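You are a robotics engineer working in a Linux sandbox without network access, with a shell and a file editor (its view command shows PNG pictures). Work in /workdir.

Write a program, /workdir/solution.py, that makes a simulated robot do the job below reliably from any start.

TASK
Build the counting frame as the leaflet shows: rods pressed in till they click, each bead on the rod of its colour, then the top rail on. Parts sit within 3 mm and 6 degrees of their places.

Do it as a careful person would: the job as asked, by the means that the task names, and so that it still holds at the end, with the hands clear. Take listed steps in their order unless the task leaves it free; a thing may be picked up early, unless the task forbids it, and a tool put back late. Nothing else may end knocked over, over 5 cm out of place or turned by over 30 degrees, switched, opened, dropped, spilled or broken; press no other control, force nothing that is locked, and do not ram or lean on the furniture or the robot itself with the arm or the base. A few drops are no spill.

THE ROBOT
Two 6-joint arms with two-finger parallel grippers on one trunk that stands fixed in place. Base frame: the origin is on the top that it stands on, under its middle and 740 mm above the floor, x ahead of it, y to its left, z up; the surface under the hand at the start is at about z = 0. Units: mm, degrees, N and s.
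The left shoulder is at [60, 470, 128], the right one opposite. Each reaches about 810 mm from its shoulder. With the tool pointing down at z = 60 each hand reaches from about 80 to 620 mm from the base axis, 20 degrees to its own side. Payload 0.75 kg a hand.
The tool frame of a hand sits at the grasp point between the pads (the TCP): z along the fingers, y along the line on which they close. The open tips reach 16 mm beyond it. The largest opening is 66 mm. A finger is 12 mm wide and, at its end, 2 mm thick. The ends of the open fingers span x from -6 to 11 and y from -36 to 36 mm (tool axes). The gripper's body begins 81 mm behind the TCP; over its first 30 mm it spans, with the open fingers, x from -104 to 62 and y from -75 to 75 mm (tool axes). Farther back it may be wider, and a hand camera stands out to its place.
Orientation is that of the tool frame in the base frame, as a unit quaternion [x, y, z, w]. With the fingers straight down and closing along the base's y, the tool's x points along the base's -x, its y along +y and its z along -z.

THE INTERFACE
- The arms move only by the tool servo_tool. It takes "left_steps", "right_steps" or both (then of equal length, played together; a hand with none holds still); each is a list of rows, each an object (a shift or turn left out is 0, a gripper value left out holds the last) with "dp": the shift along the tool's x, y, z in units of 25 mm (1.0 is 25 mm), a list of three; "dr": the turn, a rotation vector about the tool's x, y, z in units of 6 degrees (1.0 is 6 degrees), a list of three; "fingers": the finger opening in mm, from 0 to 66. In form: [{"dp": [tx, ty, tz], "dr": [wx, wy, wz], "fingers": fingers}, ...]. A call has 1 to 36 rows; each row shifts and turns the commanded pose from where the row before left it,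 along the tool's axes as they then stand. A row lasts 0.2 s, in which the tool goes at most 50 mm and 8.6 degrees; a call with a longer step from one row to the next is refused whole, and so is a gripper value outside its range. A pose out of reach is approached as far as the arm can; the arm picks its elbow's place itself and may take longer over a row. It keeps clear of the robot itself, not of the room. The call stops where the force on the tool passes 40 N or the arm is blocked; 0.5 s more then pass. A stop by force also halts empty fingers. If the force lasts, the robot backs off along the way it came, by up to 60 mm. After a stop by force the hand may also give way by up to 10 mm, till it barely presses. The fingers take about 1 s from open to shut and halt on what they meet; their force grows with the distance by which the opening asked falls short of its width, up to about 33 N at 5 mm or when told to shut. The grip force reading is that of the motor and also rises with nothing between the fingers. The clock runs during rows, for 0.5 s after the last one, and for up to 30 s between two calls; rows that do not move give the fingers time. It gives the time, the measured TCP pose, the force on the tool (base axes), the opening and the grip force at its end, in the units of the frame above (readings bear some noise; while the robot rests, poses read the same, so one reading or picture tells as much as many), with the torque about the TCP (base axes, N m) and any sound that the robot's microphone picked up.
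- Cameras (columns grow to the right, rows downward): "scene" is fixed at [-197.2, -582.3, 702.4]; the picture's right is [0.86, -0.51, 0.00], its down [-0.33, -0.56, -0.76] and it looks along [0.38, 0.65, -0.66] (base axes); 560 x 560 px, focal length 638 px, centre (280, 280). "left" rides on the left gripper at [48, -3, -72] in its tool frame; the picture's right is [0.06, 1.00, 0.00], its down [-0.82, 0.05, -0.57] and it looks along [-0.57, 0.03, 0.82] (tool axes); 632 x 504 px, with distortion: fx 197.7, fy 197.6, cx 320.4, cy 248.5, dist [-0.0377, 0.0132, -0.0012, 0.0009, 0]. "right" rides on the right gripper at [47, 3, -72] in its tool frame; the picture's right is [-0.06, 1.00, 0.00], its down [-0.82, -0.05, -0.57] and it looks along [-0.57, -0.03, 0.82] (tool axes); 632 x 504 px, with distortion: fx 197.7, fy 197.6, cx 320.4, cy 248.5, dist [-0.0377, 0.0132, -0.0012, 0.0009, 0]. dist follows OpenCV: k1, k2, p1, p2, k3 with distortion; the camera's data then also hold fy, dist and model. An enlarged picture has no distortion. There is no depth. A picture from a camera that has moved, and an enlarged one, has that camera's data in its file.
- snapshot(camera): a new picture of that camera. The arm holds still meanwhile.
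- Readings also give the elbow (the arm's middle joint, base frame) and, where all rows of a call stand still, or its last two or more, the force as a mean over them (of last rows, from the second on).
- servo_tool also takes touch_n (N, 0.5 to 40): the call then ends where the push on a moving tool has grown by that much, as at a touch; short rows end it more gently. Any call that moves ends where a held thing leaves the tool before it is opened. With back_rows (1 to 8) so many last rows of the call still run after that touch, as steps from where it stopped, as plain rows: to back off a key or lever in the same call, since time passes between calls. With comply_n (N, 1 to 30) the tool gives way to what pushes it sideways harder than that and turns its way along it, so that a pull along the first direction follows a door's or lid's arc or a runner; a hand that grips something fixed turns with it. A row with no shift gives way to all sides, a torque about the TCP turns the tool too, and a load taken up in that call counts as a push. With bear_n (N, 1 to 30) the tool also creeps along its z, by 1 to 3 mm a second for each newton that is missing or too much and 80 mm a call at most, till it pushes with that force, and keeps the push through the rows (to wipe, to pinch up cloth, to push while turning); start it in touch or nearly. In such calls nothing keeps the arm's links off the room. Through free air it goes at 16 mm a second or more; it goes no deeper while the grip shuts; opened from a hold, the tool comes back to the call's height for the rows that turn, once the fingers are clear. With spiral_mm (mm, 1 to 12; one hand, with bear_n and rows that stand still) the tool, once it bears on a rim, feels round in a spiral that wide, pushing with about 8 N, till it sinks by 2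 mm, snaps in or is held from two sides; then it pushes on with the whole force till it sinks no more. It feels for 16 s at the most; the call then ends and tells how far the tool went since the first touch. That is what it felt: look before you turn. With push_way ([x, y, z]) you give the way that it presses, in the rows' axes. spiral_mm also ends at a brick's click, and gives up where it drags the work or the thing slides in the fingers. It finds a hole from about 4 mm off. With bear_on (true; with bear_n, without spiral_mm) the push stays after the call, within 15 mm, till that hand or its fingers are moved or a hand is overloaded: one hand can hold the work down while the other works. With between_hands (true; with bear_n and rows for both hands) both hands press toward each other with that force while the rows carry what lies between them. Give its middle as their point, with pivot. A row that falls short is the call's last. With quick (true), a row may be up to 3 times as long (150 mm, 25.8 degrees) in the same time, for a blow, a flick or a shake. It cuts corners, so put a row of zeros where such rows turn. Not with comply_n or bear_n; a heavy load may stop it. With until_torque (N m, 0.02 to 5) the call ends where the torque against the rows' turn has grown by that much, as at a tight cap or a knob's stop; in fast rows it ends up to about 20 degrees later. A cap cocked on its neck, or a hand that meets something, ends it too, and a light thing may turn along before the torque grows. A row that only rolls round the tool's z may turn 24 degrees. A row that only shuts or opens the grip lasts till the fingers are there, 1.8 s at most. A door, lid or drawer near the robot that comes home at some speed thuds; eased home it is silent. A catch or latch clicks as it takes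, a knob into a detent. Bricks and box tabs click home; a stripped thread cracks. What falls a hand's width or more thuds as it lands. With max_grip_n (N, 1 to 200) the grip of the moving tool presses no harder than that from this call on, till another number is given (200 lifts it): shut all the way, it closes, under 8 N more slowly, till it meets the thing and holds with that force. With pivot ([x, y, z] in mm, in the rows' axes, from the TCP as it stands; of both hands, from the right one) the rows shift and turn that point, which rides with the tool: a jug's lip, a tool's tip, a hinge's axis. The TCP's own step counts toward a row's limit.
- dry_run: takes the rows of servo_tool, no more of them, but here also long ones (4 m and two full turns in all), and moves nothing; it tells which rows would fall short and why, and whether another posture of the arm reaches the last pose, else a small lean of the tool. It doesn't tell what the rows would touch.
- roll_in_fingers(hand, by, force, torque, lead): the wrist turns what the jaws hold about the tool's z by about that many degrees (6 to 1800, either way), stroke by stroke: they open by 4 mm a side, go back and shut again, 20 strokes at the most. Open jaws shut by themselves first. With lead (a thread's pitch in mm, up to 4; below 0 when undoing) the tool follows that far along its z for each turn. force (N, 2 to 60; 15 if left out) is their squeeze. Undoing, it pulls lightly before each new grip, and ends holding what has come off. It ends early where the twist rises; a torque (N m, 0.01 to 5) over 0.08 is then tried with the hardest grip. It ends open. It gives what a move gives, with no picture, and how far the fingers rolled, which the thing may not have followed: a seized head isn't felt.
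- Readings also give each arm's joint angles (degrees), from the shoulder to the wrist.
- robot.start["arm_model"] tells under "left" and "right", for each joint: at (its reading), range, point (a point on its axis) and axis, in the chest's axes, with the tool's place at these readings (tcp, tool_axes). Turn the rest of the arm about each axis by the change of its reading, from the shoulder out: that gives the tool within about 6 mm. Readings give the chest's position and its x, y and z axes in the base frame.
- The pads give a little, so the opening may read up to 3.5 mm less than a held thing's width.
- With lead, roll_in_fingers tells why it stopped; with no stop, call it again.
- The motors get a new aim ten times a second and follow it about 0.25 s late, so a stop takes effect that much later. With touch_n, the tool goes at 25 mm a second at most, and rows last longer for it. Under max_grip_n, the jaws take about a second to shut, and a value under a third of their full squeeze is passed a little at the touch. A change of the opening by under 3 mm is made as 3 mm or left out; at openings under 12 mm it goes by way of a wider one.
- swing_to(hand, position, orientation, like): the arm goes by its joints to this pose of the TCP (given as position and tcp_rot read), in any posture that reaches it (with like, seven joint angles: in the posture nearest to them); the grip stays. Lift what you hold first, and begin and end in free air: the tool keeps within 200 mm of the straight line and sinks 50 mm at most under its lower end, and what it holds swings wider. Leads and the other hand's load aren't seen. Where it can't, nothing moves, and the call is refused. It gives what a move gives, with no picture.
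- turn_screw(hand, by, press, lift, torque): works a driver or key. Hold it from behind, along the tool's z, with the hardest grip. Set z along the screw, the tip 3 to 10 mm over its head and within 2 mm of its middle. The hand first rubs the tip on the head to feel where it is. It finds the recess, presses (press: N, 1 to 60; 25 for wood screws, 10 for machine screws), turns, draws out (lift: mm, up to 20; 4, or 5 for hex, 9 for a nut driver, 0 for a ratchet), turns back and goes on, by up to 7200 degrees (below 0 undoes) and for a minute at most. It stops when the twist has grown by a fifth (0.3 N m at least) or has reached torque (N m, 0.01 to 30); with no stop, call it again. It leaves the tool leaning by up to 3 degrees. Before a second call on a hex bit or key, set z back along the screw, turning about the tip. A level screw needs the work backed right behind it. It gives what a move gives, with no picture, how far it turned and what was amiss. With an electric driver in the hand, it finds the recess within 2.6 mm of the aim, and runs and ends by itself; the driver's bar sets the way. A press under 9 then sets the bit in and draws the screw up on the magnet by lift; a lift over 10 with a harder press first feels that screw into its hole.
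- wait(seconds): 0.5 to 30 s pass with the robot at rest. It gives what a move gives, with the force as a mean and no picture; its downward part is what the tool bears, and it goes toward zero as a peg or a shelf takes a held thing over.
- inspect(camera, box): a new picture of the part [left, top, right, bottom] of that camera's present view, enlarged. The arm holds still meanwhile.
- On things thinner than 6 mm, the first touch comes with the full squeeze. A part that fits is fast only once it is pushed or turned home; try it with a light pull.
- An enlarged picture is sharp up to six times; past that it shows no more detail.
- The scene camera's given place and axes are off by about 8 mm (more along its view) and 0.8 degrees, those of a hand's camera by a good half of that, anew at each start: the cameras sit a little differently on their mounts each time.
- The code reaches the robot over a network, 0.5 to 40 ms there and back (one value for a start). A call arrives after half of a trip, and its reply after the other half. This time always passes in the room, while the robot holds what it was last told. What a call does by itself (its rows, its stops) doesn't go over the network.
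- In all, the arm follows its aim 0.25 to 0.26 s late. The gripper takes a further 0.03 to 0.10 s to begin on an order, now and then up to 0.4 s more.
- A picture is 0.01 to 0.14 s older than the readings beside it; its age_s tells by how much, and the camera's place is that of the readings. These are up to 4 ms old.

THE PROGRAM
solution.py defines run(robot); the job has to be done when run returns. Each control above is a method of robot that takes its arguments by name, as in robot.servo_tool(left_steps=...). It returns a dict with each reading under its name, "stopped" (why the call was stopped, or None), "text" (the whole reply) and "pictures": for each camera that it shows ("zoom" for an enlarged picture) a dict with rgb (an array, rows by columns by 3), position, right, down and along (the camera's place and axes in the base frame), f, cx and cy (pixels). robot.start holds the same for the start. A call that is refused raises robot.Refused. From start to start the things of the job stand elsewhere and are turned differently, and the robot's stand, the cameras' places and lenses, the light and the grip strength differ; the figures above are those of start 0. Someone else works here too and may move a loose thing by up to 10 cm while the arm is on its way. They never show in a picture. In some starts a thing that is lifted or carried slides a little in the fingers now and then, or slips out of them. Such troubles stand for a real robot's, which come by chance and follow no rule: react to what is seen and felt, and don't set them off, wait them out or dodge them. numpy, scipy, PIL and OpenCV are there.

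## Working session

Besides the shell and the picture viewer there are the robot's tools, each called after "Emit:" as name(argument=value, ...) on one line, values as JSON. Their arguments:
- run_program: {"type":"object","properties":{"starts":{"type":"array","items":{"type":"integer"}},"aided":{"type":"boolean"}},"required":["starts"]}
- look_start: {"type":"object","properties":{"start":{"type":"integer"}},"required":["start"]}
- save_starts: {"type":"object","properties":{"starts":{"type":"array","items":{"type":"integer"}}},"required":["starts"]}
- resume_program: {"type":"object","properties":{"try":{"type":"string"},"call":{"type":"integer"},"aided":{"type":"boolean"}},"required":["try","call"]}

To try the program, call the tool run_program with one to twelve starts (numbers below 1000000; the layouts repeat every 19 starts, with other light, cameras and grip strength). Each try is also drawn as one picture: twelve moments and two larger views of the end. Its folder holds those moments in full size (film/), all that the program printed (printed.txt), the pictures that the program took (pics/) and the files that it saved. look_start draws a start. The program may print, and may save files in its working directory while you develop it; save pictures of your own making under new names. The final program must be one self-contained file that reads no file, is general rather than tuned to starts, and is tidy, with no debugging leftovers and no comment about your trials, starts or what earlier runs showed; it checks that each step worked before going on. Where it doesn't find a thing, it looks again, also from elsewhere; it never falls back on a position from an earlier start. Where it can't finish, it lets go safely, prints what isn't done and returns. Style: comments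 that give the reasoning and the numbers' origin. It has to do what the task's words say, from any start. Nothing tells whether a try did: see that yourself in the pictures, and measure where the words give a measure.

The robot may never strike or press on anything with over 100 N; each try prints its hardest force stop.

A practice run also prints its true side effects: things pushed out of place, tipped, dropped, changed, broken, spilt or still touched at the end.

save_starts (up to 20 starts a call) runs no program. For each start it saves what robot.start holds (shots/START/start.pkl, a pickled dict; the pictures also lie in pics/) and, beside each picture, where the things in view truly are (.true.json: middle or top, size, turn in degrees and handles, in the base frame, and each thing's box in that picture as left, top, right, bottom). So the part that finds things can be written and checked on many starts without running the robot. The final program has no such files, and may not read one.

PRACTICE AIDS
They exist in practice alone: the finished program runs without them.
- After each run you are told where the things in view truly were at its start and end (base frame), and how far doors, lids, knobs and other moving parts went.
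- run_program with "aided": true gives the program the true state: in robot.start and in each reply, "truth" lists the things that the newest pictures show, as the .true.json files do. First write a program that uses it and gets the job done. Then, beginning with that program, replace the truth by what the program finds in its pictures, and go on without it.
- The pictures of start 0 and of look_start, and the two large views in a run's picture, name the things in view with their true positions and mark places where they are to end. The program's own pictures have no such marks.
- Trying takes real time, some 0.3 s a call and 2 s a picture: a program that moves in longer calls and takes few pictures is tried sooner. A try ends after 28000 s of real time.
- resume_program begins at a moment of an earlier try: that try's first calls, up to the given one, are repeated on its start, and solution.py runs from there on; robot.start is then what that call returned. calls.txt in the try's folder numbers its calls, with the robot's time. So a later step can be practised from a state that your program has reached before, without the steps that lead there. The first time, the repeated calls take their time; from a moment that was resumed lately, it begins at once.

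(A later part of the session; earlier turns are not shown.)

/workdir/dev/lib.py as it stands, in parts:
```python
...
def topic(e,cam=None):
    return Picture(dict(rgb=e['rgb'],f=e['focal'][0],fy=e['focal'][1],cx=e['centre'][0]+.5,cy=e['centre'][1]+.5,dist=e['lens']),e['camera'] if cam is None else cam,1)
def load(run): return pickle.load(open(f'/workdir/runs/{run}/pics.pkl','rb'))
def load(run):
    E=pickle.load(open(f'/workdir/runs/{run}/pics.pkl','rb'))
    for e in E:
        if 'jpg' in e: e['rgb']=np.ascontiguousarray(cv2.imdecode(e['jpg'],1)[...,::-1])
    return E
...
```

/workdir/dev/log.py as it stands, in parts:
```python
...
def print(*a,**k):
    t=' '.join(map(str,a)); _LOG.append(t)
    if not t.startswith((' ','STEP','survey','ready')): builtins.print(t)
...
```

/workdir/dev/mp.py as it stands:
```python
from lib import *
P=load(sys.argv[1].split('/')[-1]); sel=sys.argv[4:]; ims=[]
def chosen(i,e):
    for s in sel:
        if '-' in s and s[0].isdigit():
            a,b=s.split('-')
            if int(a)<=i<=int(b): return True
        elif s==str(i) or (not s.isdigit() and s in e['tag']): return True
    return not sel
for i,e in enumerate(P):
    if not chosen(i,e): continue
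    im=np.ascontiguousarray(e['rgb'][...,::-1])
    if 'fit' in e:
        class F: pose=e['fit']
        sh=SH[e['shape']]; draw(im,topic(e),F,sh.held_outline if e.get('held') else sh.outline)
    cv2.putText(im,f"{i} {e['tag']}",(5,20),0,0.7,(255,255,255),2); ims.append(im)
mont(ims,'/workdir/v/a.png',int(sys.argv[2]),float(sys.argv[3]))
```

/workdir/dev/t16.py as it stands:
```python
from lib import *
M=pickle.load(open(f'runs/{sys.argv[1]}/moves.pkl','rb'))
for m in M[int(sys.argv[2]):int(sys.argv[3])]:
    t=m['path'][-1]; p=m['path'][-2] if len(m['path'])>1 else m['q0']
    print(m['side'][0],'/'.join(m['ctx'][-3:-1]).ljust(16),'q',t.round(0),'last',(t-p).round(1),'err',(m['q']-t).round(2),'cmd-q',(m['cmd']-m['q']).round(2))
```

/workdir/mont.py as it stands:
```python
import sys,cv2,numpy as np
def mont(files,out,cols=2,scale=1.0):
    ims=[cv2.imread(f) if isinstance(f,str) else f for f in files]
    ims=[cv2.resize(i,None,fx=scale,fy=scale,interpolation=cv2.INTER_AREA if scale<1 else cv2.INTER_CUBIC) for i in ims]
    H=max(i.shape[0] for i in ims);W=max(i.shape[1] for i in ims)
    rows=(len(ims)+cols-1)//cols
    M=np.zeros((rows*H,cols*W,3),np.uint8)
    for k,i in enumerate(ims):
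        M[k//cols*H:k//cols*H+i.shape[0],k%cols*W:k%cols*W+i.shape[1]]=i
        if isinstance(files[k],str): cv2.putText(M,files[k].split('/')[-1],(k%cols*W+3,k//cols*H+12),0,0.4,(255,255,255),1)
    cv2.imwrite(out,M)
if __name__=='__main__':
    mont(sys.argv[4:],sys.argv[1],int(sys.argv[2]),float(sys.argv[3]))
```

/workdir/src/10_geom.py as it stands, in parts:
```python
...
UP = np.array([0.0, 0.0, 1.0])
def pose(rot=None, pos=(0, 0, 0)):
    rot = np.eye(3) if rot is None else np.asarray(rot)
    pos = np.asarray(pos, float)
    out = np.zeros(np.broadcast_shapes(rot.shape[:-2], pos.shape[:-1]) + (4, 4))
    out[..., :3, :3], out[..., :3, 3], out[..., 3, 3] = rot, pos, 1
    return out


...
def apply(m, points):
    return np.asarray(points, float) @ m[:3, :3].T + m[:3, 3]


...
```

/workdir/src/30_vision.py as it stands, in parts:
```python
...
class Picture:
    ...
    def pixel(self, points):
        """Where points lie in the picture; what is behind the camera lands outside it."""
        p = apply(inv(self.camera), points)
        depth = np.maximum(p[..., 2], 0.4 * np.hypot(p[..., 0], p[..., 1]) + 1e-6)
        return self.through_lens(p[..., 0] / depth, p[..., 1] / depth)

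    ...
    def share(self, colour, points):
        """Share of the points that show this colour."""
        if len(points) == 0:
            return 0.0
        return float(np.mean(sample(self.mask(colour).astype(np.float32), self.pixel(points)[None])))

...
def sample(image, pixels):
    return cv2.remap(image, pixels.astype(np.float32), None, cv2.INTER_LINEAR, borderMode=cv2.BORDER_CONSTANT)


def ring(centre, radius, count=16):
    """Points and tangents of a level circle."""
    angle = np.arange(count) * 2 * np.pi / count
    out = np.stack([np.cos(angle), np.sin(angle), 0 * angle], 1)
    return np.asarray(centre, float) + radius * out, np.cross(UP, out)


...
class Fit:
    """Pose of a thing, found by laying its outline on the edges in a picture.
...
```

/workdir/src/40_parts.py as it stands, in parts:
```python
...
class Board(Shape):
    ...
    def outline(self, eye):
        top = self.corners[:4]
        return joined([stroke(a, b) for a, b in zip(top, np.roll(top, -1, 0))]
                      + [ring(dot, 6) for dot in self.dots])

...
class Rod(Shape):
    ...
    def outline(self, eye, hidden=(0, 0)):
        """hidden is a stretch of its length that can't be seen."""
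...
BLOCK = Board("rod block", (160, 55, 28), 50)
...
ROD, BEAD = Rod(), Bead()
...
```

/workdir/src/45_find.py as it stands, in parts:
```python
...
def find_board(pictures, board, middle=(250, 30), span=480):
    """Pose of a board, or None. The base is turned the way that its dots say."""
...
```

```bash
cd /workdir && cd dev && cd .. && PYTHONPATH=dev:$PYTHONPATH python dev/t16.py 017_start10 0 80 2>&1 | cut -c1-220
```

```text
r get_ready        q [  8. -21.  91.   0. 110.   7.] last [-4.  -3.5  3.7  0.  -0.3 -4. ] err [ 0.33 -0.1   0.2  -0.13 -0.33  0.26] cmd-q [-0.48 -1.07 -0.23  0.08  0.13 -0.41]
l get_ready        q [ 79. -19.  90.   8. 110.  81.] last [ 3.  -4.2  4.7  0.9 -0.4  3.4] err [ 0.14  0.16 -0.09 -0.28 -0.04  0.13] cmd-q [ 0.01 -1.37  0.06  0.38 -0.16  0.02]
l get_ready        q [ 50.  -6.  77.   0. 109.  50.] last [-4.8  2.1 -2.1 -1.3 -0.2 -5.2] err [-0.47  0.26  0.05  0.04 -0.16 -0.45] cmd-q [ 0.32 -0.23 -0.77 -0.21 -0.04  0.3 ]
l get_ready        q [  76.  -11.   71.  -14.  116. -130.] last [ 1.  -0.2 -0.2 -0.5  0.3 -6.6] err [ 0.23 -0.    0.1  -0.18  0.1   0.4 ] cmd-q [-0.08 -1.39 -0.82  0.01  0.1  -0.55]
l get_ready        q [   5.  -15.   88.   41.  107. -114.] last [-5.5 -0.3  1.3  4.2 -0.6  1.2] err [ 0.04  0.35 -0.69 -0.42  0.18  0.04] cmd-q [-0.19 -1.64  0.66  0.52 -0.38  0.11]
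l get_ready        q [ 33.  13.  53.  19. 113. -52.] last [ 4.   3.9 -4.9 -3.1  0.8  8.8] err [ 0.13 -0.24  0.38 -0.52 -0.02 -0.29] cmd-q [ 0.02  0.11 -1.1   0.35  0.22  0.44]
l get_ready        q [ 33. -38. 108.  25.  83. -14.] last [ 0.  -7.3  7.9  1.  -4.4  5.4] err [-0.08 -0.23  0.03 -0.16  0.23  0.01] cmd-q [ 0.18 -0.76 -0.06  0.26 -0.43  0.14]
l get_ready        q [ 88. -44. 112. -20.  95.  59.] last [ 9.1 -1.   0.5 -7.5  1.9 12.2] err [-0.17  0.02 -0.13  0.21 -0.09  0.06] cmd-q [ 0.32 -0.79  0.1  -0.38  0.29  0.09]
l get_ready        q [ 35. -39. 100.  21. 101. 107.] last [-3.7  0.4 -0.8  2.9  0.5  3.5] err [ 0.89 -0.1   0.16 -0.65 -0.07  0.61] cmd-q [-1.04  0.41 -0.88  0.75  0.27 -0.46]
l get_ready        q [-33. -38. 108.  37. 111. 120.] last [-6.9  0.1  0.8  1.6  0.9  1.2] err [-0.19 -0.21 -0.15 -0.44  0.19 -0.29] cmd-q [0.04 0.57 0.12 0.54 0.01 0.44]
l get_ready        q [ 15.  -7.  65.  33. 117. 124.] last [ 6.9  4.5 -6.2 -0.5  0.9  0.6] err [ 0.01  0.3  -0.34 -0.13  0.14  0.21] cmd-q [ 0.14 -0.22 -0.38 -0.04  0.06 -0.06]
l get_ready        q [  8. -20.  91.  -2. 111.   9.] last [-0.5 -1.   1.9 -2.5 -0.4 -8.3] err [ 0.18  0.47 -0.64 -0.17  0.42  0.24] cmd-q [-0.33 -1.63  0.61  0.   -0.62 -0.39]
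r get_ready        q [  50.   10.   40.   25.  113. -110.] last [ 1.7  1.3 -2.2  1.   0.2 -4.9] err [-0.   -0.3   0.55 -0.22  0.06 -0.18] cmd-q [ 0.15  0.2  -1.27  0.32  0.14  0.03]
r get_ready        q [ 44.  -7.  87.  24.  64. -68.] last [-0.6 -1.8  5.2 -0.1 -5.4  4.7] err [ 0.13 -0.24 -0.1  -0.7   0.21  0.41] cmd-q [-0.28 -1.63  0.07  0.53 -0.41 -0.26]
r get_ready        q [ 75.  25.  37.   6. 103. -25.] last [ 5.1  5.4 -8.2 -2.9  6.5  7.1] err [-0.03  0.23 -0.14 -0.31  0.11 -0.01] cmd-q [ 0.18 -0.51 -0.58  0.14  0.09  0.16]
r get_ready        q [  8. -20.  90.   1. 110.  11.] last [-3.7 -2.5  2.9 -0.3  0.3  2. ] err [ 0.17 -0.1  -0.06 -0.23  0.2   0.  ] cmd-q [-0.32 -1.09  0.03  0.06  0.    0.15]
l get_ready        q [ 78. -18.  90.   7. 112.  82.] last [ 7.8  0.2 -0.1  1.   0.   8.1] err [-0.14  0.11 -0.19  0.07  0.47 -0.36] cmd-q [ 0.29  0.06 -0.53  0.03 -0.31  0.51]
l get_ready        q [  49.  -17.   65.   15.  116. -125.] last [-1.1  0.1 -1.   0.3  0.2 -8. ] err [ 0.21  0.06  0.06 -0.12  0.06  0.42] cmd-q [-0.36  0.09 -0.78  0.22  0.14 -0.57]
l get_ready        q [   5.  -15.   88.   41.  107. -114.] last [-4.9  0.2  2.6  3.  -1.   1.2] err [-0.06  0.11  0.3  -0.32 -0.31 -0.24] cmd-q [-0.09  0.02 -0.33  0.42  0.11  0.39]
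l get_ready        q [ 87. -11.  56. -17. 105. -83.] last [ 8.2  0.4 -3.2 -5.8 -0.2  3.1] err [-0.19 -0.18  0.1   0.29  0.02 -0.15] cmd-q [ 0.34  0.24 -0.82 -0.46 -0.22  0.3 ]
l get_ready        q [ 41. -30. 105.   7.  76. -43.] last [-3.8 -1.5  4.   2.  -2.4  3.3] err [ 0.13 -0.08 -0.2  -0.22  0.26  0.24] cmd-q [-0.28 -1.17  0.17  0.32 -0.46 -0.09]
l get_ready        q [ 80. -44.  93.  -1.  97.  -1.] last [ 5.5 -2.1 -1.6 -1.1  3.1  6. ] err [ 0.29  0.14  0.04 -0.29  0.11  0.09] cmd-q [-0.14 -0.91 -0.76  0.12  0.09  0.06]
l get_ready        q [ 26. -11.  60.  35. 113.   3.] last [-7.7  4.7 -4.7  5.1  2.3  0.5] err [-0.07  0.42 -0.43 -0.42  0.42 -0.28] cmd-q [-0.08 -0.32 -0.29  0.52 -0.22  0.43]
l get_ready        q [ 65.  18.  44.   4. 114.  13.] last [ 4.9  3.6 -2.  -3.8  0.   1.3] err [ 0.06  0.43 -0.89 -0.12  0.65 -0.09] cmd-q [ 0.09 -0.61  0.17 -0.05 -0.5   0.24]
l get_ready        q [  1. -10.  81.  26. 104. 125.] last [-2.8 -1.2  1.6  1.  -0.5  4.9] err [-0.02 -0.02 -0.07 -0.39  0.13 -0.43] cmd-q [-0.13 -1.46  0.04  0.49 -0.33  0.58]
l get_ready        q [  8. -21.  91.  -2. 111.   9.] last [ 0.4 -0.7  0.6 -1.7  0.4 -7.2] err [ 0.08  0.2  -0.23 -0.24  0.12  0.3 ] cmd-q [ 0.07 -1.37  0.2   0.07  0.08 -0.45]
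r get_ready        q [  37.    6.   65.   41.   91. -119.] last [ 1.2  1.1 -1.1  1.7 -0.8 -5.4] err [-0.14 -0.07  0.31 -0.16 -0.02 -0.32] cmd-q [ 0.29 -0.06 -1.03  0.26 -0.18  0.17]
r get_ready        q [ 62.  20.  41.  12.  95. -73.] last [ 5.1  2.8 -4.7 -5.7  0.8  9.4] err [-0.02  0.    0.1  -0.11 -0.01  0.17] cmd-q [ 0.17 -0.27 -0.82 -0.06  0.21 -0.02]
r get_ready        q [ 44.  -7.  87.  24.  64. -68.] last [-3.6 -5.3  9.   2.3 -6.1  0.9] err [ 0.27 -0.03 -0.22 -0.5   0.08  0.2 ] cmd-q [-0.42 -1.84  0.19  0.6  -0.28 -0.05]
r get_ready        q [ 87. -17.  85.  -7.  88. -16.] last [ 5.3 -1.2 -0.2 -3.8  3.   6.4] err [-0.27 -0.24  0.3  -0.04 -0.44 -0.33] cmd-q [ 0.42 -1.24 -1.02 -0.13  0.64  0.48]
r get_ready        q [51. -7. 70. 34. 94. 12.] last [-3.6  1.  -1.5  4.2  0.6  2.8] err [-0.    0.11  0.08 -0.15  0.03  0.1 ] cmd-q [-0.15 -0.11 -0.8   0.25  0.17  0.05]
r get_ready        q [ 30.   2.  72.  45. 106.  89.] last [-1.5  0.6  0.2  0.8  0.8  5.5] err [ 0.04  0.1  -0.29 -0.54  0.39  0.33] cmd-q [-0.19 -0.13  0.26  0.64 -0.19 -0.18]
r get_ready        q [ 55. -31. 101.  13.  84.  91.] last [ 4.2 -5.5  4.8 -5.4 -3.6  0.4] err [-0.15 -0.23 -0.08 -0.13  0.03  0.02] cmd-q [ 0.3  -0.92  0.05 -0.04 -0.23  0.13]
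r get_ready        q [ 65.  19.  39.   8. 103. 127.] last [ 1.4  7.2 -8.8 -0.6  2.6  5.1] err [ 0.03 -0.48  0.8  -0.19 -0.28  0.16] cmd-q [ 0.12  0.25 -1.52  0.02  0.48 -0.01]
r survey           q [  8. -20.  90.   0. 109.  11.] last [-3.8 -2.5  3.4 -0.5  0.4 -7.8] err [-0.25 -0.04 -0.16 -0.09  0.16 -0.21] cmd-q [ 0.1  -1.16  0.13 -0.08  0.04  0.06]
l survey           q [ 78. -18.  90.   7. 112.  82.] last [ 7.8  0.2 -0.1  1.   0.1  8.1] err [ 0.55  0.13 -0.1   0.03  0.41  0.55] cmd-q [-0.4   0.03 -0.62  0.07 -0.21 -0.4 ]
l survey           q [ 50.  -5.  77.  -2. 110.  51.] last [-4.8  2.1 -2.2 -1.4 -0.3 -5.2] err [ 0.06 -0.05  0.31  0.01 -0.   -0.02] cmd-q [-0.21  0.09 -1.03 -0.18 -0.2  -0.13]
l survey           q [ 44.   0.  72. -14.  96.  42.] last [-1.5  1.5 -1.3 -3.1 -3.6 -2.1] err [ 0.15  0.05  0.14 -0.05  0.31 -0.01] cmd-q [-0.3  -0.12 -0.86 -0.12 -0.51 -0.14]
l survey           q [  8. -21.  91.  -2. 111.   9.] last [-4.5 -2.6  2.4  1.5  1.8 -4.2] err [ 0.25  0.02 -0.28 -0.15  0.29  0.12] cmd-q [-0.4  -1.18  0.25  0.25 -0.09 -0.27]
r survey           q [ 78. -18.  90.   9. 110.  84.] last [ 7.8  0.2 -0.1  0.9  0.1  8.1] err [-0.26 -0.06  0.11 -0.06  0.33 -0.07] cmd-q [ 0.41  0.22 -0.83  0.16 -0.13  0.22]
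r survey           q [ 50.  -5.  76.   0. 109.  53.] last [-4.6  2.2 -2.3 -1.4 -0.3 -5.1] err [-0.23  0.44 -0.2  -0.29 -0.15 -0.26] cmd-q [ 0.08 -0.42 -0.52  0.12 -0.05  0.11]
r survey           q [ 44.   1.  71. -12.  95.  44.] last [-1.9  1.9 -1.6 -4.  -4.7 -2.7] err [-0.38  0.56 -0.57  0.31  0.23 -0.45] cmd-q [ 0.23 -0.64 -0.15 -0.48 -0.43  0.3 ]
r fetch/pick       q [  8. -20.  90.   0. 109.  11.] last [-4.5 -2.7  2.5  1.5  1.8 -4.1] err [ 0.17 -0.06  0.22 -0.3  -0.46  0.22] cmd-q [-0.32 -1.13 -0.25  0.4   0.66 -0.37]
l fetch/pick       q [ 30.  -7. 110.  -2.  79. -36.] last [-0.   0.  -0.  -0.1  0.   0. ] err [ 0.03 -0.35  0.06 -0.04  0.06  0.04] cmd-q [ 0.12  0.39 -0.09  0.17 -0.27 -0.2 ]
l fetch/pick       q [ 30.  -3. 119.  -2.  66. -37.] last [-0.   0.9  1.3  0.  -2.2 -0. ] err [ 0.07 -0.32  0.12 -0.22  0.06  0.27] cmd-q [-0.18  0.35 -0.15  0.27 -0.26 -0.42]
l fetch/pick       q [ 30.  -7. 110.  -2.  79. -36.] last [ 0.  -0.5 -1.7 -0.   2.2  0. ] err [-0.06 -0.28  0.41 -0.07  0.24  0.2 ] cmd-q [ 0.04 -1.25 -1.13  0.18 -0.04 -0.14]
l thread/aim       q [59.  7. 78. -2. 96. -5.] last [ 4.9  2.6 -3.1  0.   0.4  5.2] err [-0.   -0.39  0.94  0.02 -0.25 -0.17] cmd-q [ 0.15  0.29 -1.66  0.08  0.45  0.32]
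l thread/aim       q [59.  7. 92. -2. 82. -5.] last [ 0.   0.6  4.1 -0.  -4.7 -0. ] err [ 0.03 -0.2   0.13  0.03  0.    0.06] cmd-q [ 0.08  0.1  -0.16 -0.2  -0.2   0.11]
l mount/thread     q [ 59.   7. 100.  -1.  72.  -5.] last [-0.   0.1  2.   0.  -2.6 -0. ] err [ 0.07 -0.23  0.63 -0.05 -0.33 -0.14] cmd-q [ 0.07  0.13 -0.66  0.12  0.13  0.02]
l mount/let_go     q [60.  5. 95. -2. 79. -6.] last [-0.  -0.4 -1.7  0.   2.1 -0. ] err [-0.23 -0.1   0.49  0.11  0.05 -0.55] cmd-q [ 0.27 -1.75 -1.21 -0.19  0.15  0.61]
l fetch/pick       q [ 22. -12. 115.  -2.  79. -44.] last [-0.   0.  -0.  -0.1  0.   0. ] err [-0.53  0.08 -0.2  -0.02  0.1  -0.63] cmd-q [ 0.38 -1.48  0.17 -0.15  0.    0.46]
l fetch/pick       q [ 22.  -9. 125.  -1.  65. -45.] last [ 0.   0.8  1.5  0.1 -2.4 -0. ] err [ 0.01 -0.16 -0.04 -0.2   0.39 -0.3 ] cmd-q [ 0.35  0.24  0.01  0.3  -0.59  0.19]
l fetch/pick       q [ 22. -13. 116.  -2.  79. -46.] last [ 0.  -0.5 -1.7 -0.   2.2  0. ] err [ 0.36  0.02  0.39 -0.14 -0.11  0.15] cmd-q [ 0.08 -1.4  -1.11  0.25  0.31  0.01]
l thread/aim       q [68.  9. 75. -1. 97.  5.] last [ 4.6  2.4 -2.7  0.   0.3  5. ] err [ 0.24 -0.14  0.51  0.06 -0.09 -0.16] cmd-q [-0.09  0.02 -1.23  0.01  0.29  0.31]
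l survey           q [ 78. -18.  90.   7. 112.  82.] last [ 1.1 -3.1  1.6  0.9  1.6  8.6] err [-0.2  -0.33  0.6  -0.11 -0.26 -0.37] cmd-q [ 0.35 -0.88 -0.63  0.21  0.46  0.52]
l survey           q [ 50.  -5.  77.  -2. 110.  51.] last [-4.6  2.2 -2.3 -1.4 -0.2 -5.1] err [-0.14 -0.08 -0.06 -0.05  0.32  0.09] cmd-q [-0.01  0.12 -0.66 -0.12 -0.52 -0.24]
l survey           q [ 44.   0.  72. -14.  96.  42.] last [-1.5  1.5 -1.2 -3.1 -3.7 -2.2] err [-0.27  0.13 -0.27  0.21  0.42 -0.04] cmd-q [ 0.12 -0.2  -0.45 -0.38 -0.62 -0.11]
l survey           q [  8. -21.  91.  -2. 111.   9.] last [-4.5 -2.6  2.5  1.5  1.8 -4.2] err [ 0.25 -0.21  0.18 -0.27 -0.03  0.11] cmd-q [-0.4  -0.95 -0.21  0.37  0.23 -0.26]
r survey           q [ 78. -18.  90.   9. 110.  84.] last [ 7.8  0.2 -0.1  0.9  0.2  8.1] err [-0.19 -0.    0.07 -0.01  0.22  0.08] cmd-q [ 0.34  0.16 -0.79  0.11 -0.02  0.07]
r survey           q [ 50.  -5.  76.   0. 109.  53.] last [-4.6  2.2 -2.3 -1.4 -0.2 -5.1] err [-0.06  0.02  0.43 -0.14 -0.27 -0.22] cmd-q [-0.09  0.01 -1.15 -0.03  0.07  0.07]
r survey           q [ 44.   1.  71. -12.  95.  44.] last [-1.5  1.5 -1.4 -3.  -3.5 -2.1] err [-0.17 -0.34  0.45  0.2  -0.07 -0.07] cmd-q [ 0.02  0.25 -1.17 -0.37 -0.13 -0.08]
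r do               q [  8. -20.  90.   0. 109.  11.] last [-4.5 -2.6  2.4  1.5  1.8 -4.2] err [ 0.2   0.02 -0.46  0.01  0.35  0.33] cmd-q [-0.35 -1.22  0.43  0.09 -0.15 -0.48]
l thread/aim       q [68.  9. 75. -1. 97.  5.] last [ 4.6  2.3 -1.3  0.1 -1.  -0.3] err [-0.29 -0.3   0.9   0.16 -0.12 -0.28] cmd-q [ 0.44  0.18 -1.62 -0.06 -0.08  0.13]
l thread/aim       q [68. 10. 89. -1. 83.  5.] last [ 0.   0.5  4.1 -0.  -4.7 -0. ] err [-0.16 -0.22  0.48 -0.03 -0.19 -0.01] cmd-q [ 0.27  0.1  -0.51 -0.11 -0.01  0.19]
l mount/thread     q [68.  9. 98. -1. 72.  5.] last [ 0.   0.1  2.   0.  -2.6 -0. ] err [-0.22 -0.12  0.69  0.21 -0.35 -0.03] cmd-q [ 0.37 -0.   -0.72 -0.16  0.15  0.28]
l mount/let_go     q [68.  5. 96. -1. 75.  3.] last [ 0.  -0.4 -1.6 -0.   2.1  0. ] err [-0.12 -0.35  1.07  0.08 -0.64 -0.33] cmd-q [ 0.17 -1.53 -1.79 -0.21  0.84  0.48]
l survey           q [ 78. -18.  90.   7. 112.  82.] last [ 1.  -2.3 -0.7  0.8  3.6  7.9] err [-0.46 -0.62  0.96  0.14 -0.34 -0.57] cmd-q [ 0.61 -0.58 -1.68 -0.04  0.54  0.72]
l survey           q [ 50.  -5.  77.  -2. 110.  51.] last [-4.6  2.3 -2.3 -1.5 -0.2 -5. ] err [-0.39 -0.16  0.37 -0.07 -0.02 -0.41] cmd-q [ 0.24  0.2  -1.09 -0.1  -0.18  0.26]
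l survey           q [ 44.   0.  72. -14.  96.  42.] last [-1.4  1.5 -1.3 -3.1 -3.6 -2. ] err [-0.01 -0.54  0.95  0.14 -0.16  0.23] cmd-q [-0.14  0.47 -1.67 -0.31 -0.04 -0.38]
l survey           q [  8. -21.  91.  -2. 111.   9.] last [-4.5 -2.6  2.3  1.5  1.9 -4.2] err [-0.41  0.22 -0.28 -0.02  0.22 -0.48] cmd-q [ 0.26 -1.39  0.25  0.12 -0.02  0.33]
r survey           q [ 78. -18.  90.   9. 110.  84.] last [ 7.8  0.2 -0.   0.9  0.1  8.1] err [ 0.15  0.38 -0.33  0.02  0.06  0.4 ] cmd-q [ 0.   -0.22 -0.35  0.08  0.14 -0.25]
r survey           q [ 50.  -5.  76.   0. 109.  53.] last [-4.7  2.1 -2.2 -1.4 -0.2 -5.2] err [-0.11 -0.22  0.45 -0.16 -0.14 -0.03] cmd-q [-0.04  0.25 -1.17 -0.01 -0.06 -0.12]
r survey           q [ 44.   1.  71. -12.  95.  44.] last [-1.5  1.6 -1.4 -3.  -3.5 -2.1] err [ 0.18  0.11  0.04 -0.22  0.15  0.26] cmd-q [-0.33 -0.19 -0.76  0.05 -0.35 -0.41]
r fetch/pick       q [  8. -20.  90.   0. 109.  11.] last [-4.5 -2.6  2.4  1.6  1.8 -4.2] err [ 0.38 -0.15 -0.13 -0.15  0.28  0.38] cmd-q [-0.53 -1.04  0.1   0.25 -0.08 -0.53]
l fetch/pick       q [ 22. -13. 116.  -2.  79. -46.] last [-0.   0.  -0.  -0.1 -0.   0. ] err [-0.19 -0.02  0.3   0.03 -0.22 -0.22] cmd-q [ 0.35  0.12 -0.33  0.12  0.02  0.06]
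l                  q [  8. -21.  91.  -2. 111.   9.] last [-1.4 -0.7 -2.5 -0.   3.2  5.5] err [-0.74 -0.02  0.69 -0.14 -0.38 -0.7 ] cmd-q [ 0.59 -1.14 -1.41 -0.    0.58  0.85]
```

View /workdir/runs/017_start3/film.png

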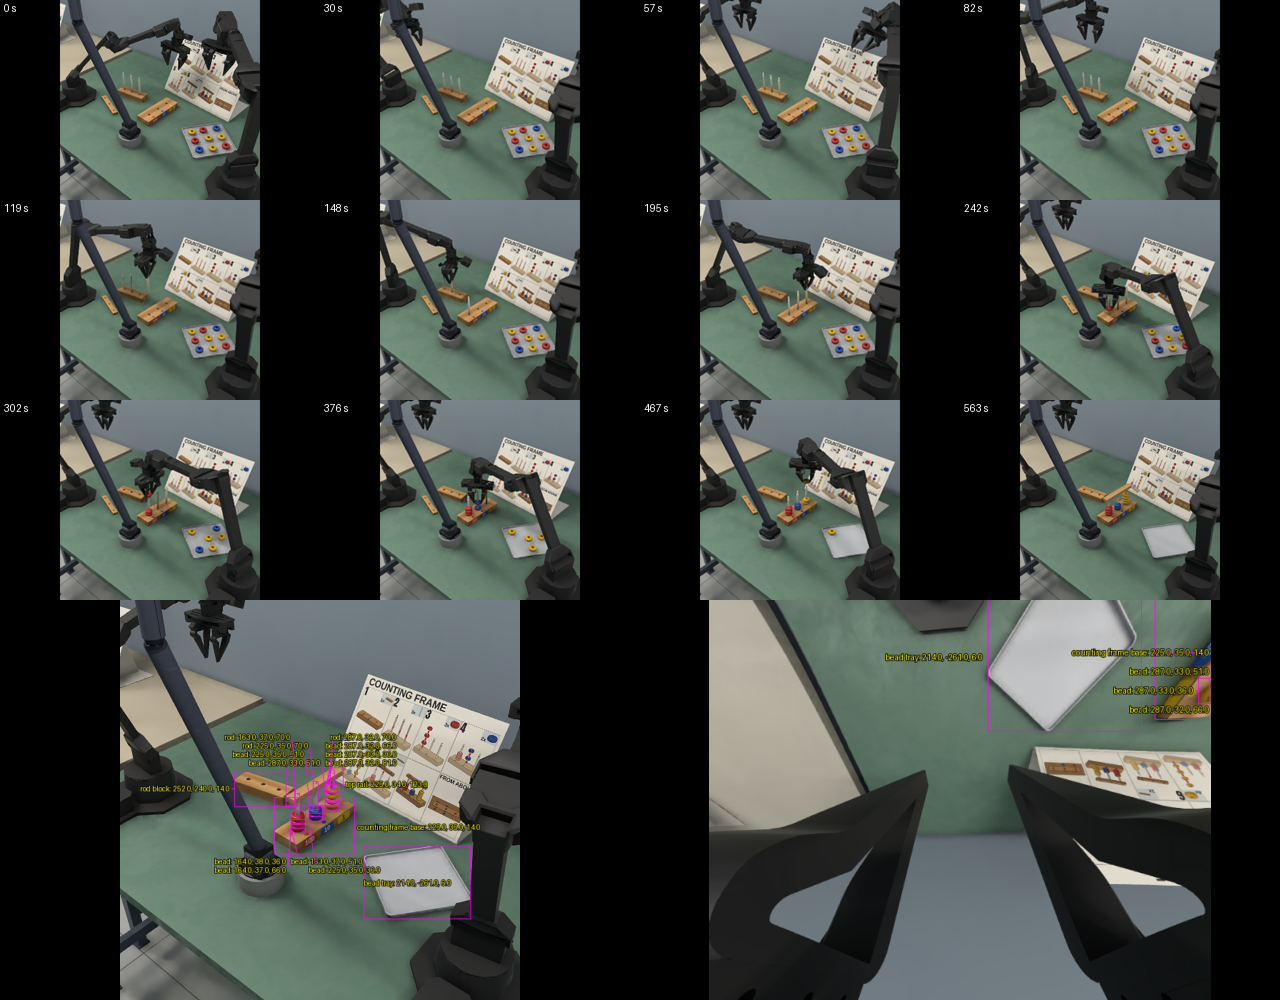

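```bash
cd /workdir && cat > dev/t17.py <<'E'
from lib import *
for run in sys.argv[1:]:
    M=pickle.load(open(f'runs/{run}/moves.pkl','rb'))
    for side in('left','right'):
        ms=[m for m in M if m['side']==side]
        print(run,side,len(ms))
        for i in range(0,len(ms),8):
            e=np.array([m['q']-m['path'][-1] for m in ms[i:i+8]])
            print('  ',i,e.mean(0),e.std(0),sum(not m['ok'] for m in ms[i:i+8]))
E
PYTHONPATH=dev:$PYTHONPATH python dev/t17.py 017_start10 017_start3; grep -c swing runs/017_start3/calls.txt runs/017_start10/calls.txt; grep swing runs/017_start3/calls.txt | cut -c1-100; sed -n 100,104p runs/017_start3/calls.txt | cut -c1-600
```

```text
017_start10 left 50
   0 [ 0.09  0.03 -0.02 -0.24  0.01  0.06] [0.37 0.2  0.29 0.27 0.13 0.32] 0
   8 [-0.01  0.07 -0.13 -0.13  0.16  0.01] [0.15 0.22 0.27 0.21 0.23 0.28] 0
   16 [ 0.14  0.16 -0.15 -0.18  0.27  0.02] [0.18 0.17 0.35 0.17 0.2  0.29] 0
   24 [ 0.02 -0.23  0.31 -0.05  0.02 -0.02] [0.13 0.13 0.36 0.1  0.2  0.24] 0
   32 [-0.03 -0.08  0.14 -0.07  0.09 -0.14] [0.28 0.14 0.31 0.14 0.24 0.26] 0
   40 [-0.26 -0.26  0.64  0.08 -0.2  -0.24] [0.15 0.25 0.42 0.1  0.24 0.25] 0
   48 [-0.47 -0.02  0.5  -0.06 -0.3  -0.46] [0.27 0.   0.19 0.08 0.08 0.24] 0
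017_start10 right 26
   0 [ 0.09 -0.08  0.08 -0.29  0.04  0.07] [0.15 0.15 0.24 0.19 0.16 0.22] 0
   8 [-0.14 -0.05  0.07 -0.19  0.01 -0.03] [0.13 0.26 0.33 0.15 0.27 0.21] 0
   16 [-0.05  0.04  0.03 -0.01 -0.01  0.03] [0.19 0.28 0.4  0.19 0.26 0.27] 0
   24 [ 0.28 -0.02 -0.04 -0.18  0.22  0.32] [0.1  0.13 0.09 0.03 0.07 0.06] 0
017_start3 left 45
   0 [ 0.03 -0.12  0.06 -0.2   0.01  0.07] [0.15 0.07 0.22 0.25 0.27 0.2 ] 0
   8 [-0.16 -0.06  0.01  0.06  0.07 -0.21] [0.2  0.14 0.16 0.18 0.12 0.14] 0
   16 [ 0.06 -0.16  0.19  0.03 -0.13 -0.02] [0.12 0.17 0.26 0.08 0.17 0.17] 0
   24 [ 0.06 -0.07  0.12 -0.01 -0.05  0.06] [0.11 0.12 0.17 0.06 0.18 0.14] 0
   32 [ 0.11 -0.06 -0.02 -0.02 -0.03  0.14] [0.1  0.09 0.11 0.08 0.12 0.06] 0
   40 [ 0.02  0.    0.06 -0.01 -0.06 -0.02] [0.12 0.12 0.16 0.11 0.12 0.28] 0
017_start3 right 87
   0 [ 0.09 -0.01 -0.05 -0.17  0.09  0.06] [0.17 0.11 0.22 0.28 0.09 0.24] 0
   8 [ 0.03  0.06 -0.18  0.05  0.11  0.05] [0.14 0.15 0.1  0.11 0.15 0.19] 0
   16 [ 0.03  0.04 -0.12 -0.    0.12 -0.03] [0.06 0.21 0.26 0.13 0.19 0.16] 0
   24 [ 0.01  0.02 -0.1   0.06  0.07  0.05] [0.09 0.14 0.17 0.08 0.11 0.08] 0
   32 [ 0.08 -0.1   0.11  0.01  0.04  0.02] [0.14 0.18 0.3  0.15 0.16 0.19] 0
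   40 [ 0.04 -0.03 -0.   -0.08  0.09  0.02] [0.15 0.19 0.3  0.1  0.19 0.3 ] 0
   48 [ 0.01 -0.03  0.1   0.05 -0.03 -0.01] [0.12 0.34 0.57 0.11 0.24 0.14] 0
   56 [-0.05  0.17 -0.23  0.03  0.04 -0.17] [0.13 0.16 0.2  0.12 0.21 0.24] 0
   64 [-0.03  0.32 -0.45  0.08  0.23 -0.1 ] [0.08 0.25 0.47 0.17 0.41 0.27] 0
   72 [ 0.02  0.13 -0.17  0.12  0.08  0.02] [0.07 0.25 0.44 0.22 0.35 0.29] 0
   80 [ 0.01  0.05 -0.02  0.05  0.   -0.04] [0.15 0.14 0.35 0.19 0.27 0.14] 0
runs/017_start3/calls.txt:2
runs/017_start10/calls.txt:2
1 0.8 s swing_to
3 3.9 s swing_to
100 155.3 s servo_tool
101 155.3 s snapshot
102 156.9 s servo_tool
103 156.9 s inspect
104 157.0 s inspect
```

```bash
cd /workdir && cat > dev/t18.py <<'E'
from lib import *
P=load('017_start10')
idx=[i for i,e in enumerate(P) if e['tag'].startswith('survey')]
print(idx)
for k in range(0,len(idx),6):
    pics=[topic(P[i]) for i in idx[k:k+6]]
    block=find_board(pics,BLOCK)
    for hole in BLOCK.holes:
        foot=block@pose(pos=hole-UP*21)
        line = foot[:3, 3] + np.outer(np.arange(45, 100, 4), UP)
        print(k,foot[:3,3],'mat',np.array([p.share('mat',line) for p in pics]),'fit',np.array([Fit(p,lambda eye:ROD.outline(eye,hidden=(-1,24)),foot,(2,2,.7,2.5,2.5,.01),3,UP*20).support for p in pics]))
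E
PYTHONPATH=dev:$PYTHONPATH python dev/t18.py; PYTHONPATH=dev:$PYTHONPATH python dev/mp.py 017_start10 3 0.8 55-57 61
```

```text
[30, 31, 32, 33, 34, 35, 44, 45, 46, 47, 48, 49, 54, 55, 56, 57, 58, 59]
0 [331.18 313.94   7.  ] mat [0. 0. 0. 0. 0. 0.] fit [0.72 0.95 0.85 0.17 0.13 0.  ]
0 [324.56 363.5    7.  ] mat [0. 0. 0. 0. 0. 0.] fit [0.79 0.86 0.9  0.07 0.   0.  ]
0 [317.94 413.05   7.  ] mat [0. 0. 0. 0. 0. 0.] fit [0.9  0.9  0.68 0.   0.   0.  ]
6 [325.55 315.77   7.  ] mat [0.   0.01 0.   0.   0.   0.  ] fit [0.   0.39 0.38 0.18 0.   0.  ]
6 [319.97 365.46   7.  ] mat [0.   0.01 0.   0.   0.   0.  ] fit [0.   0.43 0.32 0.07 0.   0.  ]
6 [314.38 415.15   7.  ] mat [0. 0. 0. 0. 0. 0.] fit [0.   0.83 0.62 0.   0.   0.  ]
12 [325.68 315.73   7.  ] mat [0.71 0.05 0.   0.   0.   0.  ] fit [0.17 0.6  0.44 0.19 0.   0.  ]
12 [320.18 365.43   7.  ] mat [0.   0.02 0.   0.   0.   0.  ] fit [0.27 0.52 0.36 0.09 0.   0.  ]
12 [314.68 415.13   7.  ] mat [0. 0. 0. 0. 0. 0.] fit [0.   0.83 0.64 0.   0.   0.  ]
```

View /workdir/v/a.png

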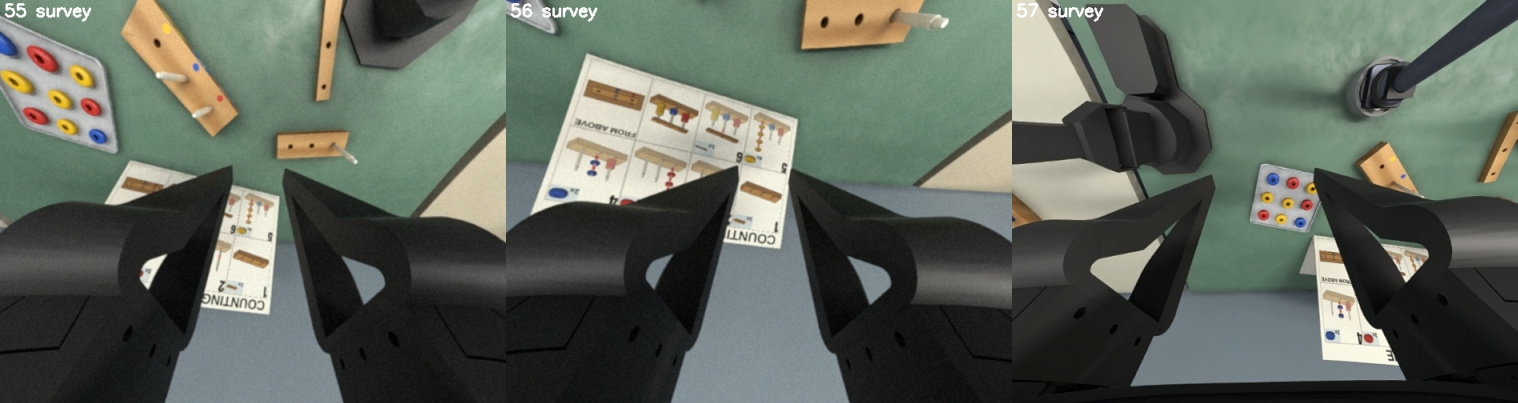

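```bash
cd /workdir && cat > dev/t18.py <<'E'
from lib import *
def dark(p,hole):
    around=ring(hole,10)[0]
    if p.share('wood',around)<0.6: return np.nan
    v=p.hsv[...,2]
    return np.median(sample(v,p.pixel(ring(hole,1.5)[0])[None]))/np.median(sample(v,p.pixel(around)[None]))
for run in ('017_start10','017_start3'):
  P=load(run)
  idx=[i for i,e in enumerate(P) if e['tag'].startswith('survey')]
  for k in range(0,len(idx),6):
    pics=[topic(P[i]) for i in idx[k:k+6]]
    block=find_board(pics,BLOCK)
    for hole in apply(block,BLOCK.holes):
        print(k,hole,np.array([dark(p,hole) for p in pics]))
E
PYTHONPATH=dev:$PYTHONPATH python dev/t18.py; cat dev/t9.py; ls shots | head -30; ls runs/014_start0
```

```text
0 [331.18 313.94  28.  ] [0.69 0.78 0.83  nan 0.56  nan]
0 [324.56 363.5   28.  ] [0.65 0.69 0.71  nan  nan  nan]
0 [317.94 413.05  28.  ] [0.65 0.63 0.55  nan  nan  nan]
6 [325.55 315.77  28.  ] [ nan 0.4  0.17  nan 0.38  nan]
6 [319.97 365.46  28.  ] [ nan 0.38 0.21  nan  nan  nan]
6 [314.38 415.15  28.  ] [ nan 0.64 0.65  nan  nan  nan]
12 [325.68 315.73  28.  ] [0.59 0.39 0.19  nan 0.36  nan]
12 [320.18 365.43  28.  ] [ nan 0.37 0.22  nan  nan  nan]
12 [314.68 415.13  28.  ] [ nan 0.66 0.66  nan  nan  nan]
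0 [257.17 187.43  28.  ] [0.77 0.91  nan  nan 0.64  nan]
0 [249.51 236.84  28.  ] [0.78 0.98  nan  nan  nan  nan]
0 [241.86 286.25  28.  ] [0.74 0.91  nan 0.6   nan  nan]
exec(open('/workdir/dev/lib.py').read())
import time
ims=[]
for run in sys.argv[1:]:
    E=load(run); pics=[topic(e) for e in E if e['tag']=='survey']; P=E[0]['P']
    print('==',run)
    def cmp(name,pl,sym=180):
        if pl is None: print(name,'NOT FOUND'); return
        if name not in P: print(name,pl[:3,3],yaw_of(pl),'(no truth)'); return
        t=min(P[name],key=lambda t:np.linalg.norm(t[:3,3]-pl[:3,3]))
        d=(inv(t)@pl); print(name,pl[:2,3],'err',d[:3,3],round((yaw_of(d)+sym/2)%sym-sym/2,2))
    t0=time.time()
    for b,n,s in((BASE,'counting frame base',360),(BLOCK,'rod block',180),(RAIL,'top rail',180)):
        cmp(n,find_board(pics,b),s)
    print('t',time.time()-t0); t0=time.time()
    cmp('bead tray',find_tray(pics),90); cmp('leaflet',find_leaflet(pics),360)
    print('t',time.time()-t0); t0=time.time()
    for c in BEADS:
        for i,p in enumerate(pics):
            fs=find_beads(p,c)
            if fs: print(c,i,[((f.pose[:3,3]-min(P.get('bead',[np.eye(4)]),key=lambda t:np.linalg.norm(t[:3,3]-f.pose[:3,3]))[:3,3]).round(1).tolist(),round(float(f.support),2)) for f in fs])
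    print('t',time.time()-t0)
    ims+= [bgr(p) for p in pics]
mont(ims[:12],'/workdir/v/a.png',3,0.8)
0
1
10
11
12
13
14
15
16
17
18
2
3
4
5
6
7
8
9
calls.txt
film
film.png
pics
pics.pkl
printed.txt
solution.py
```

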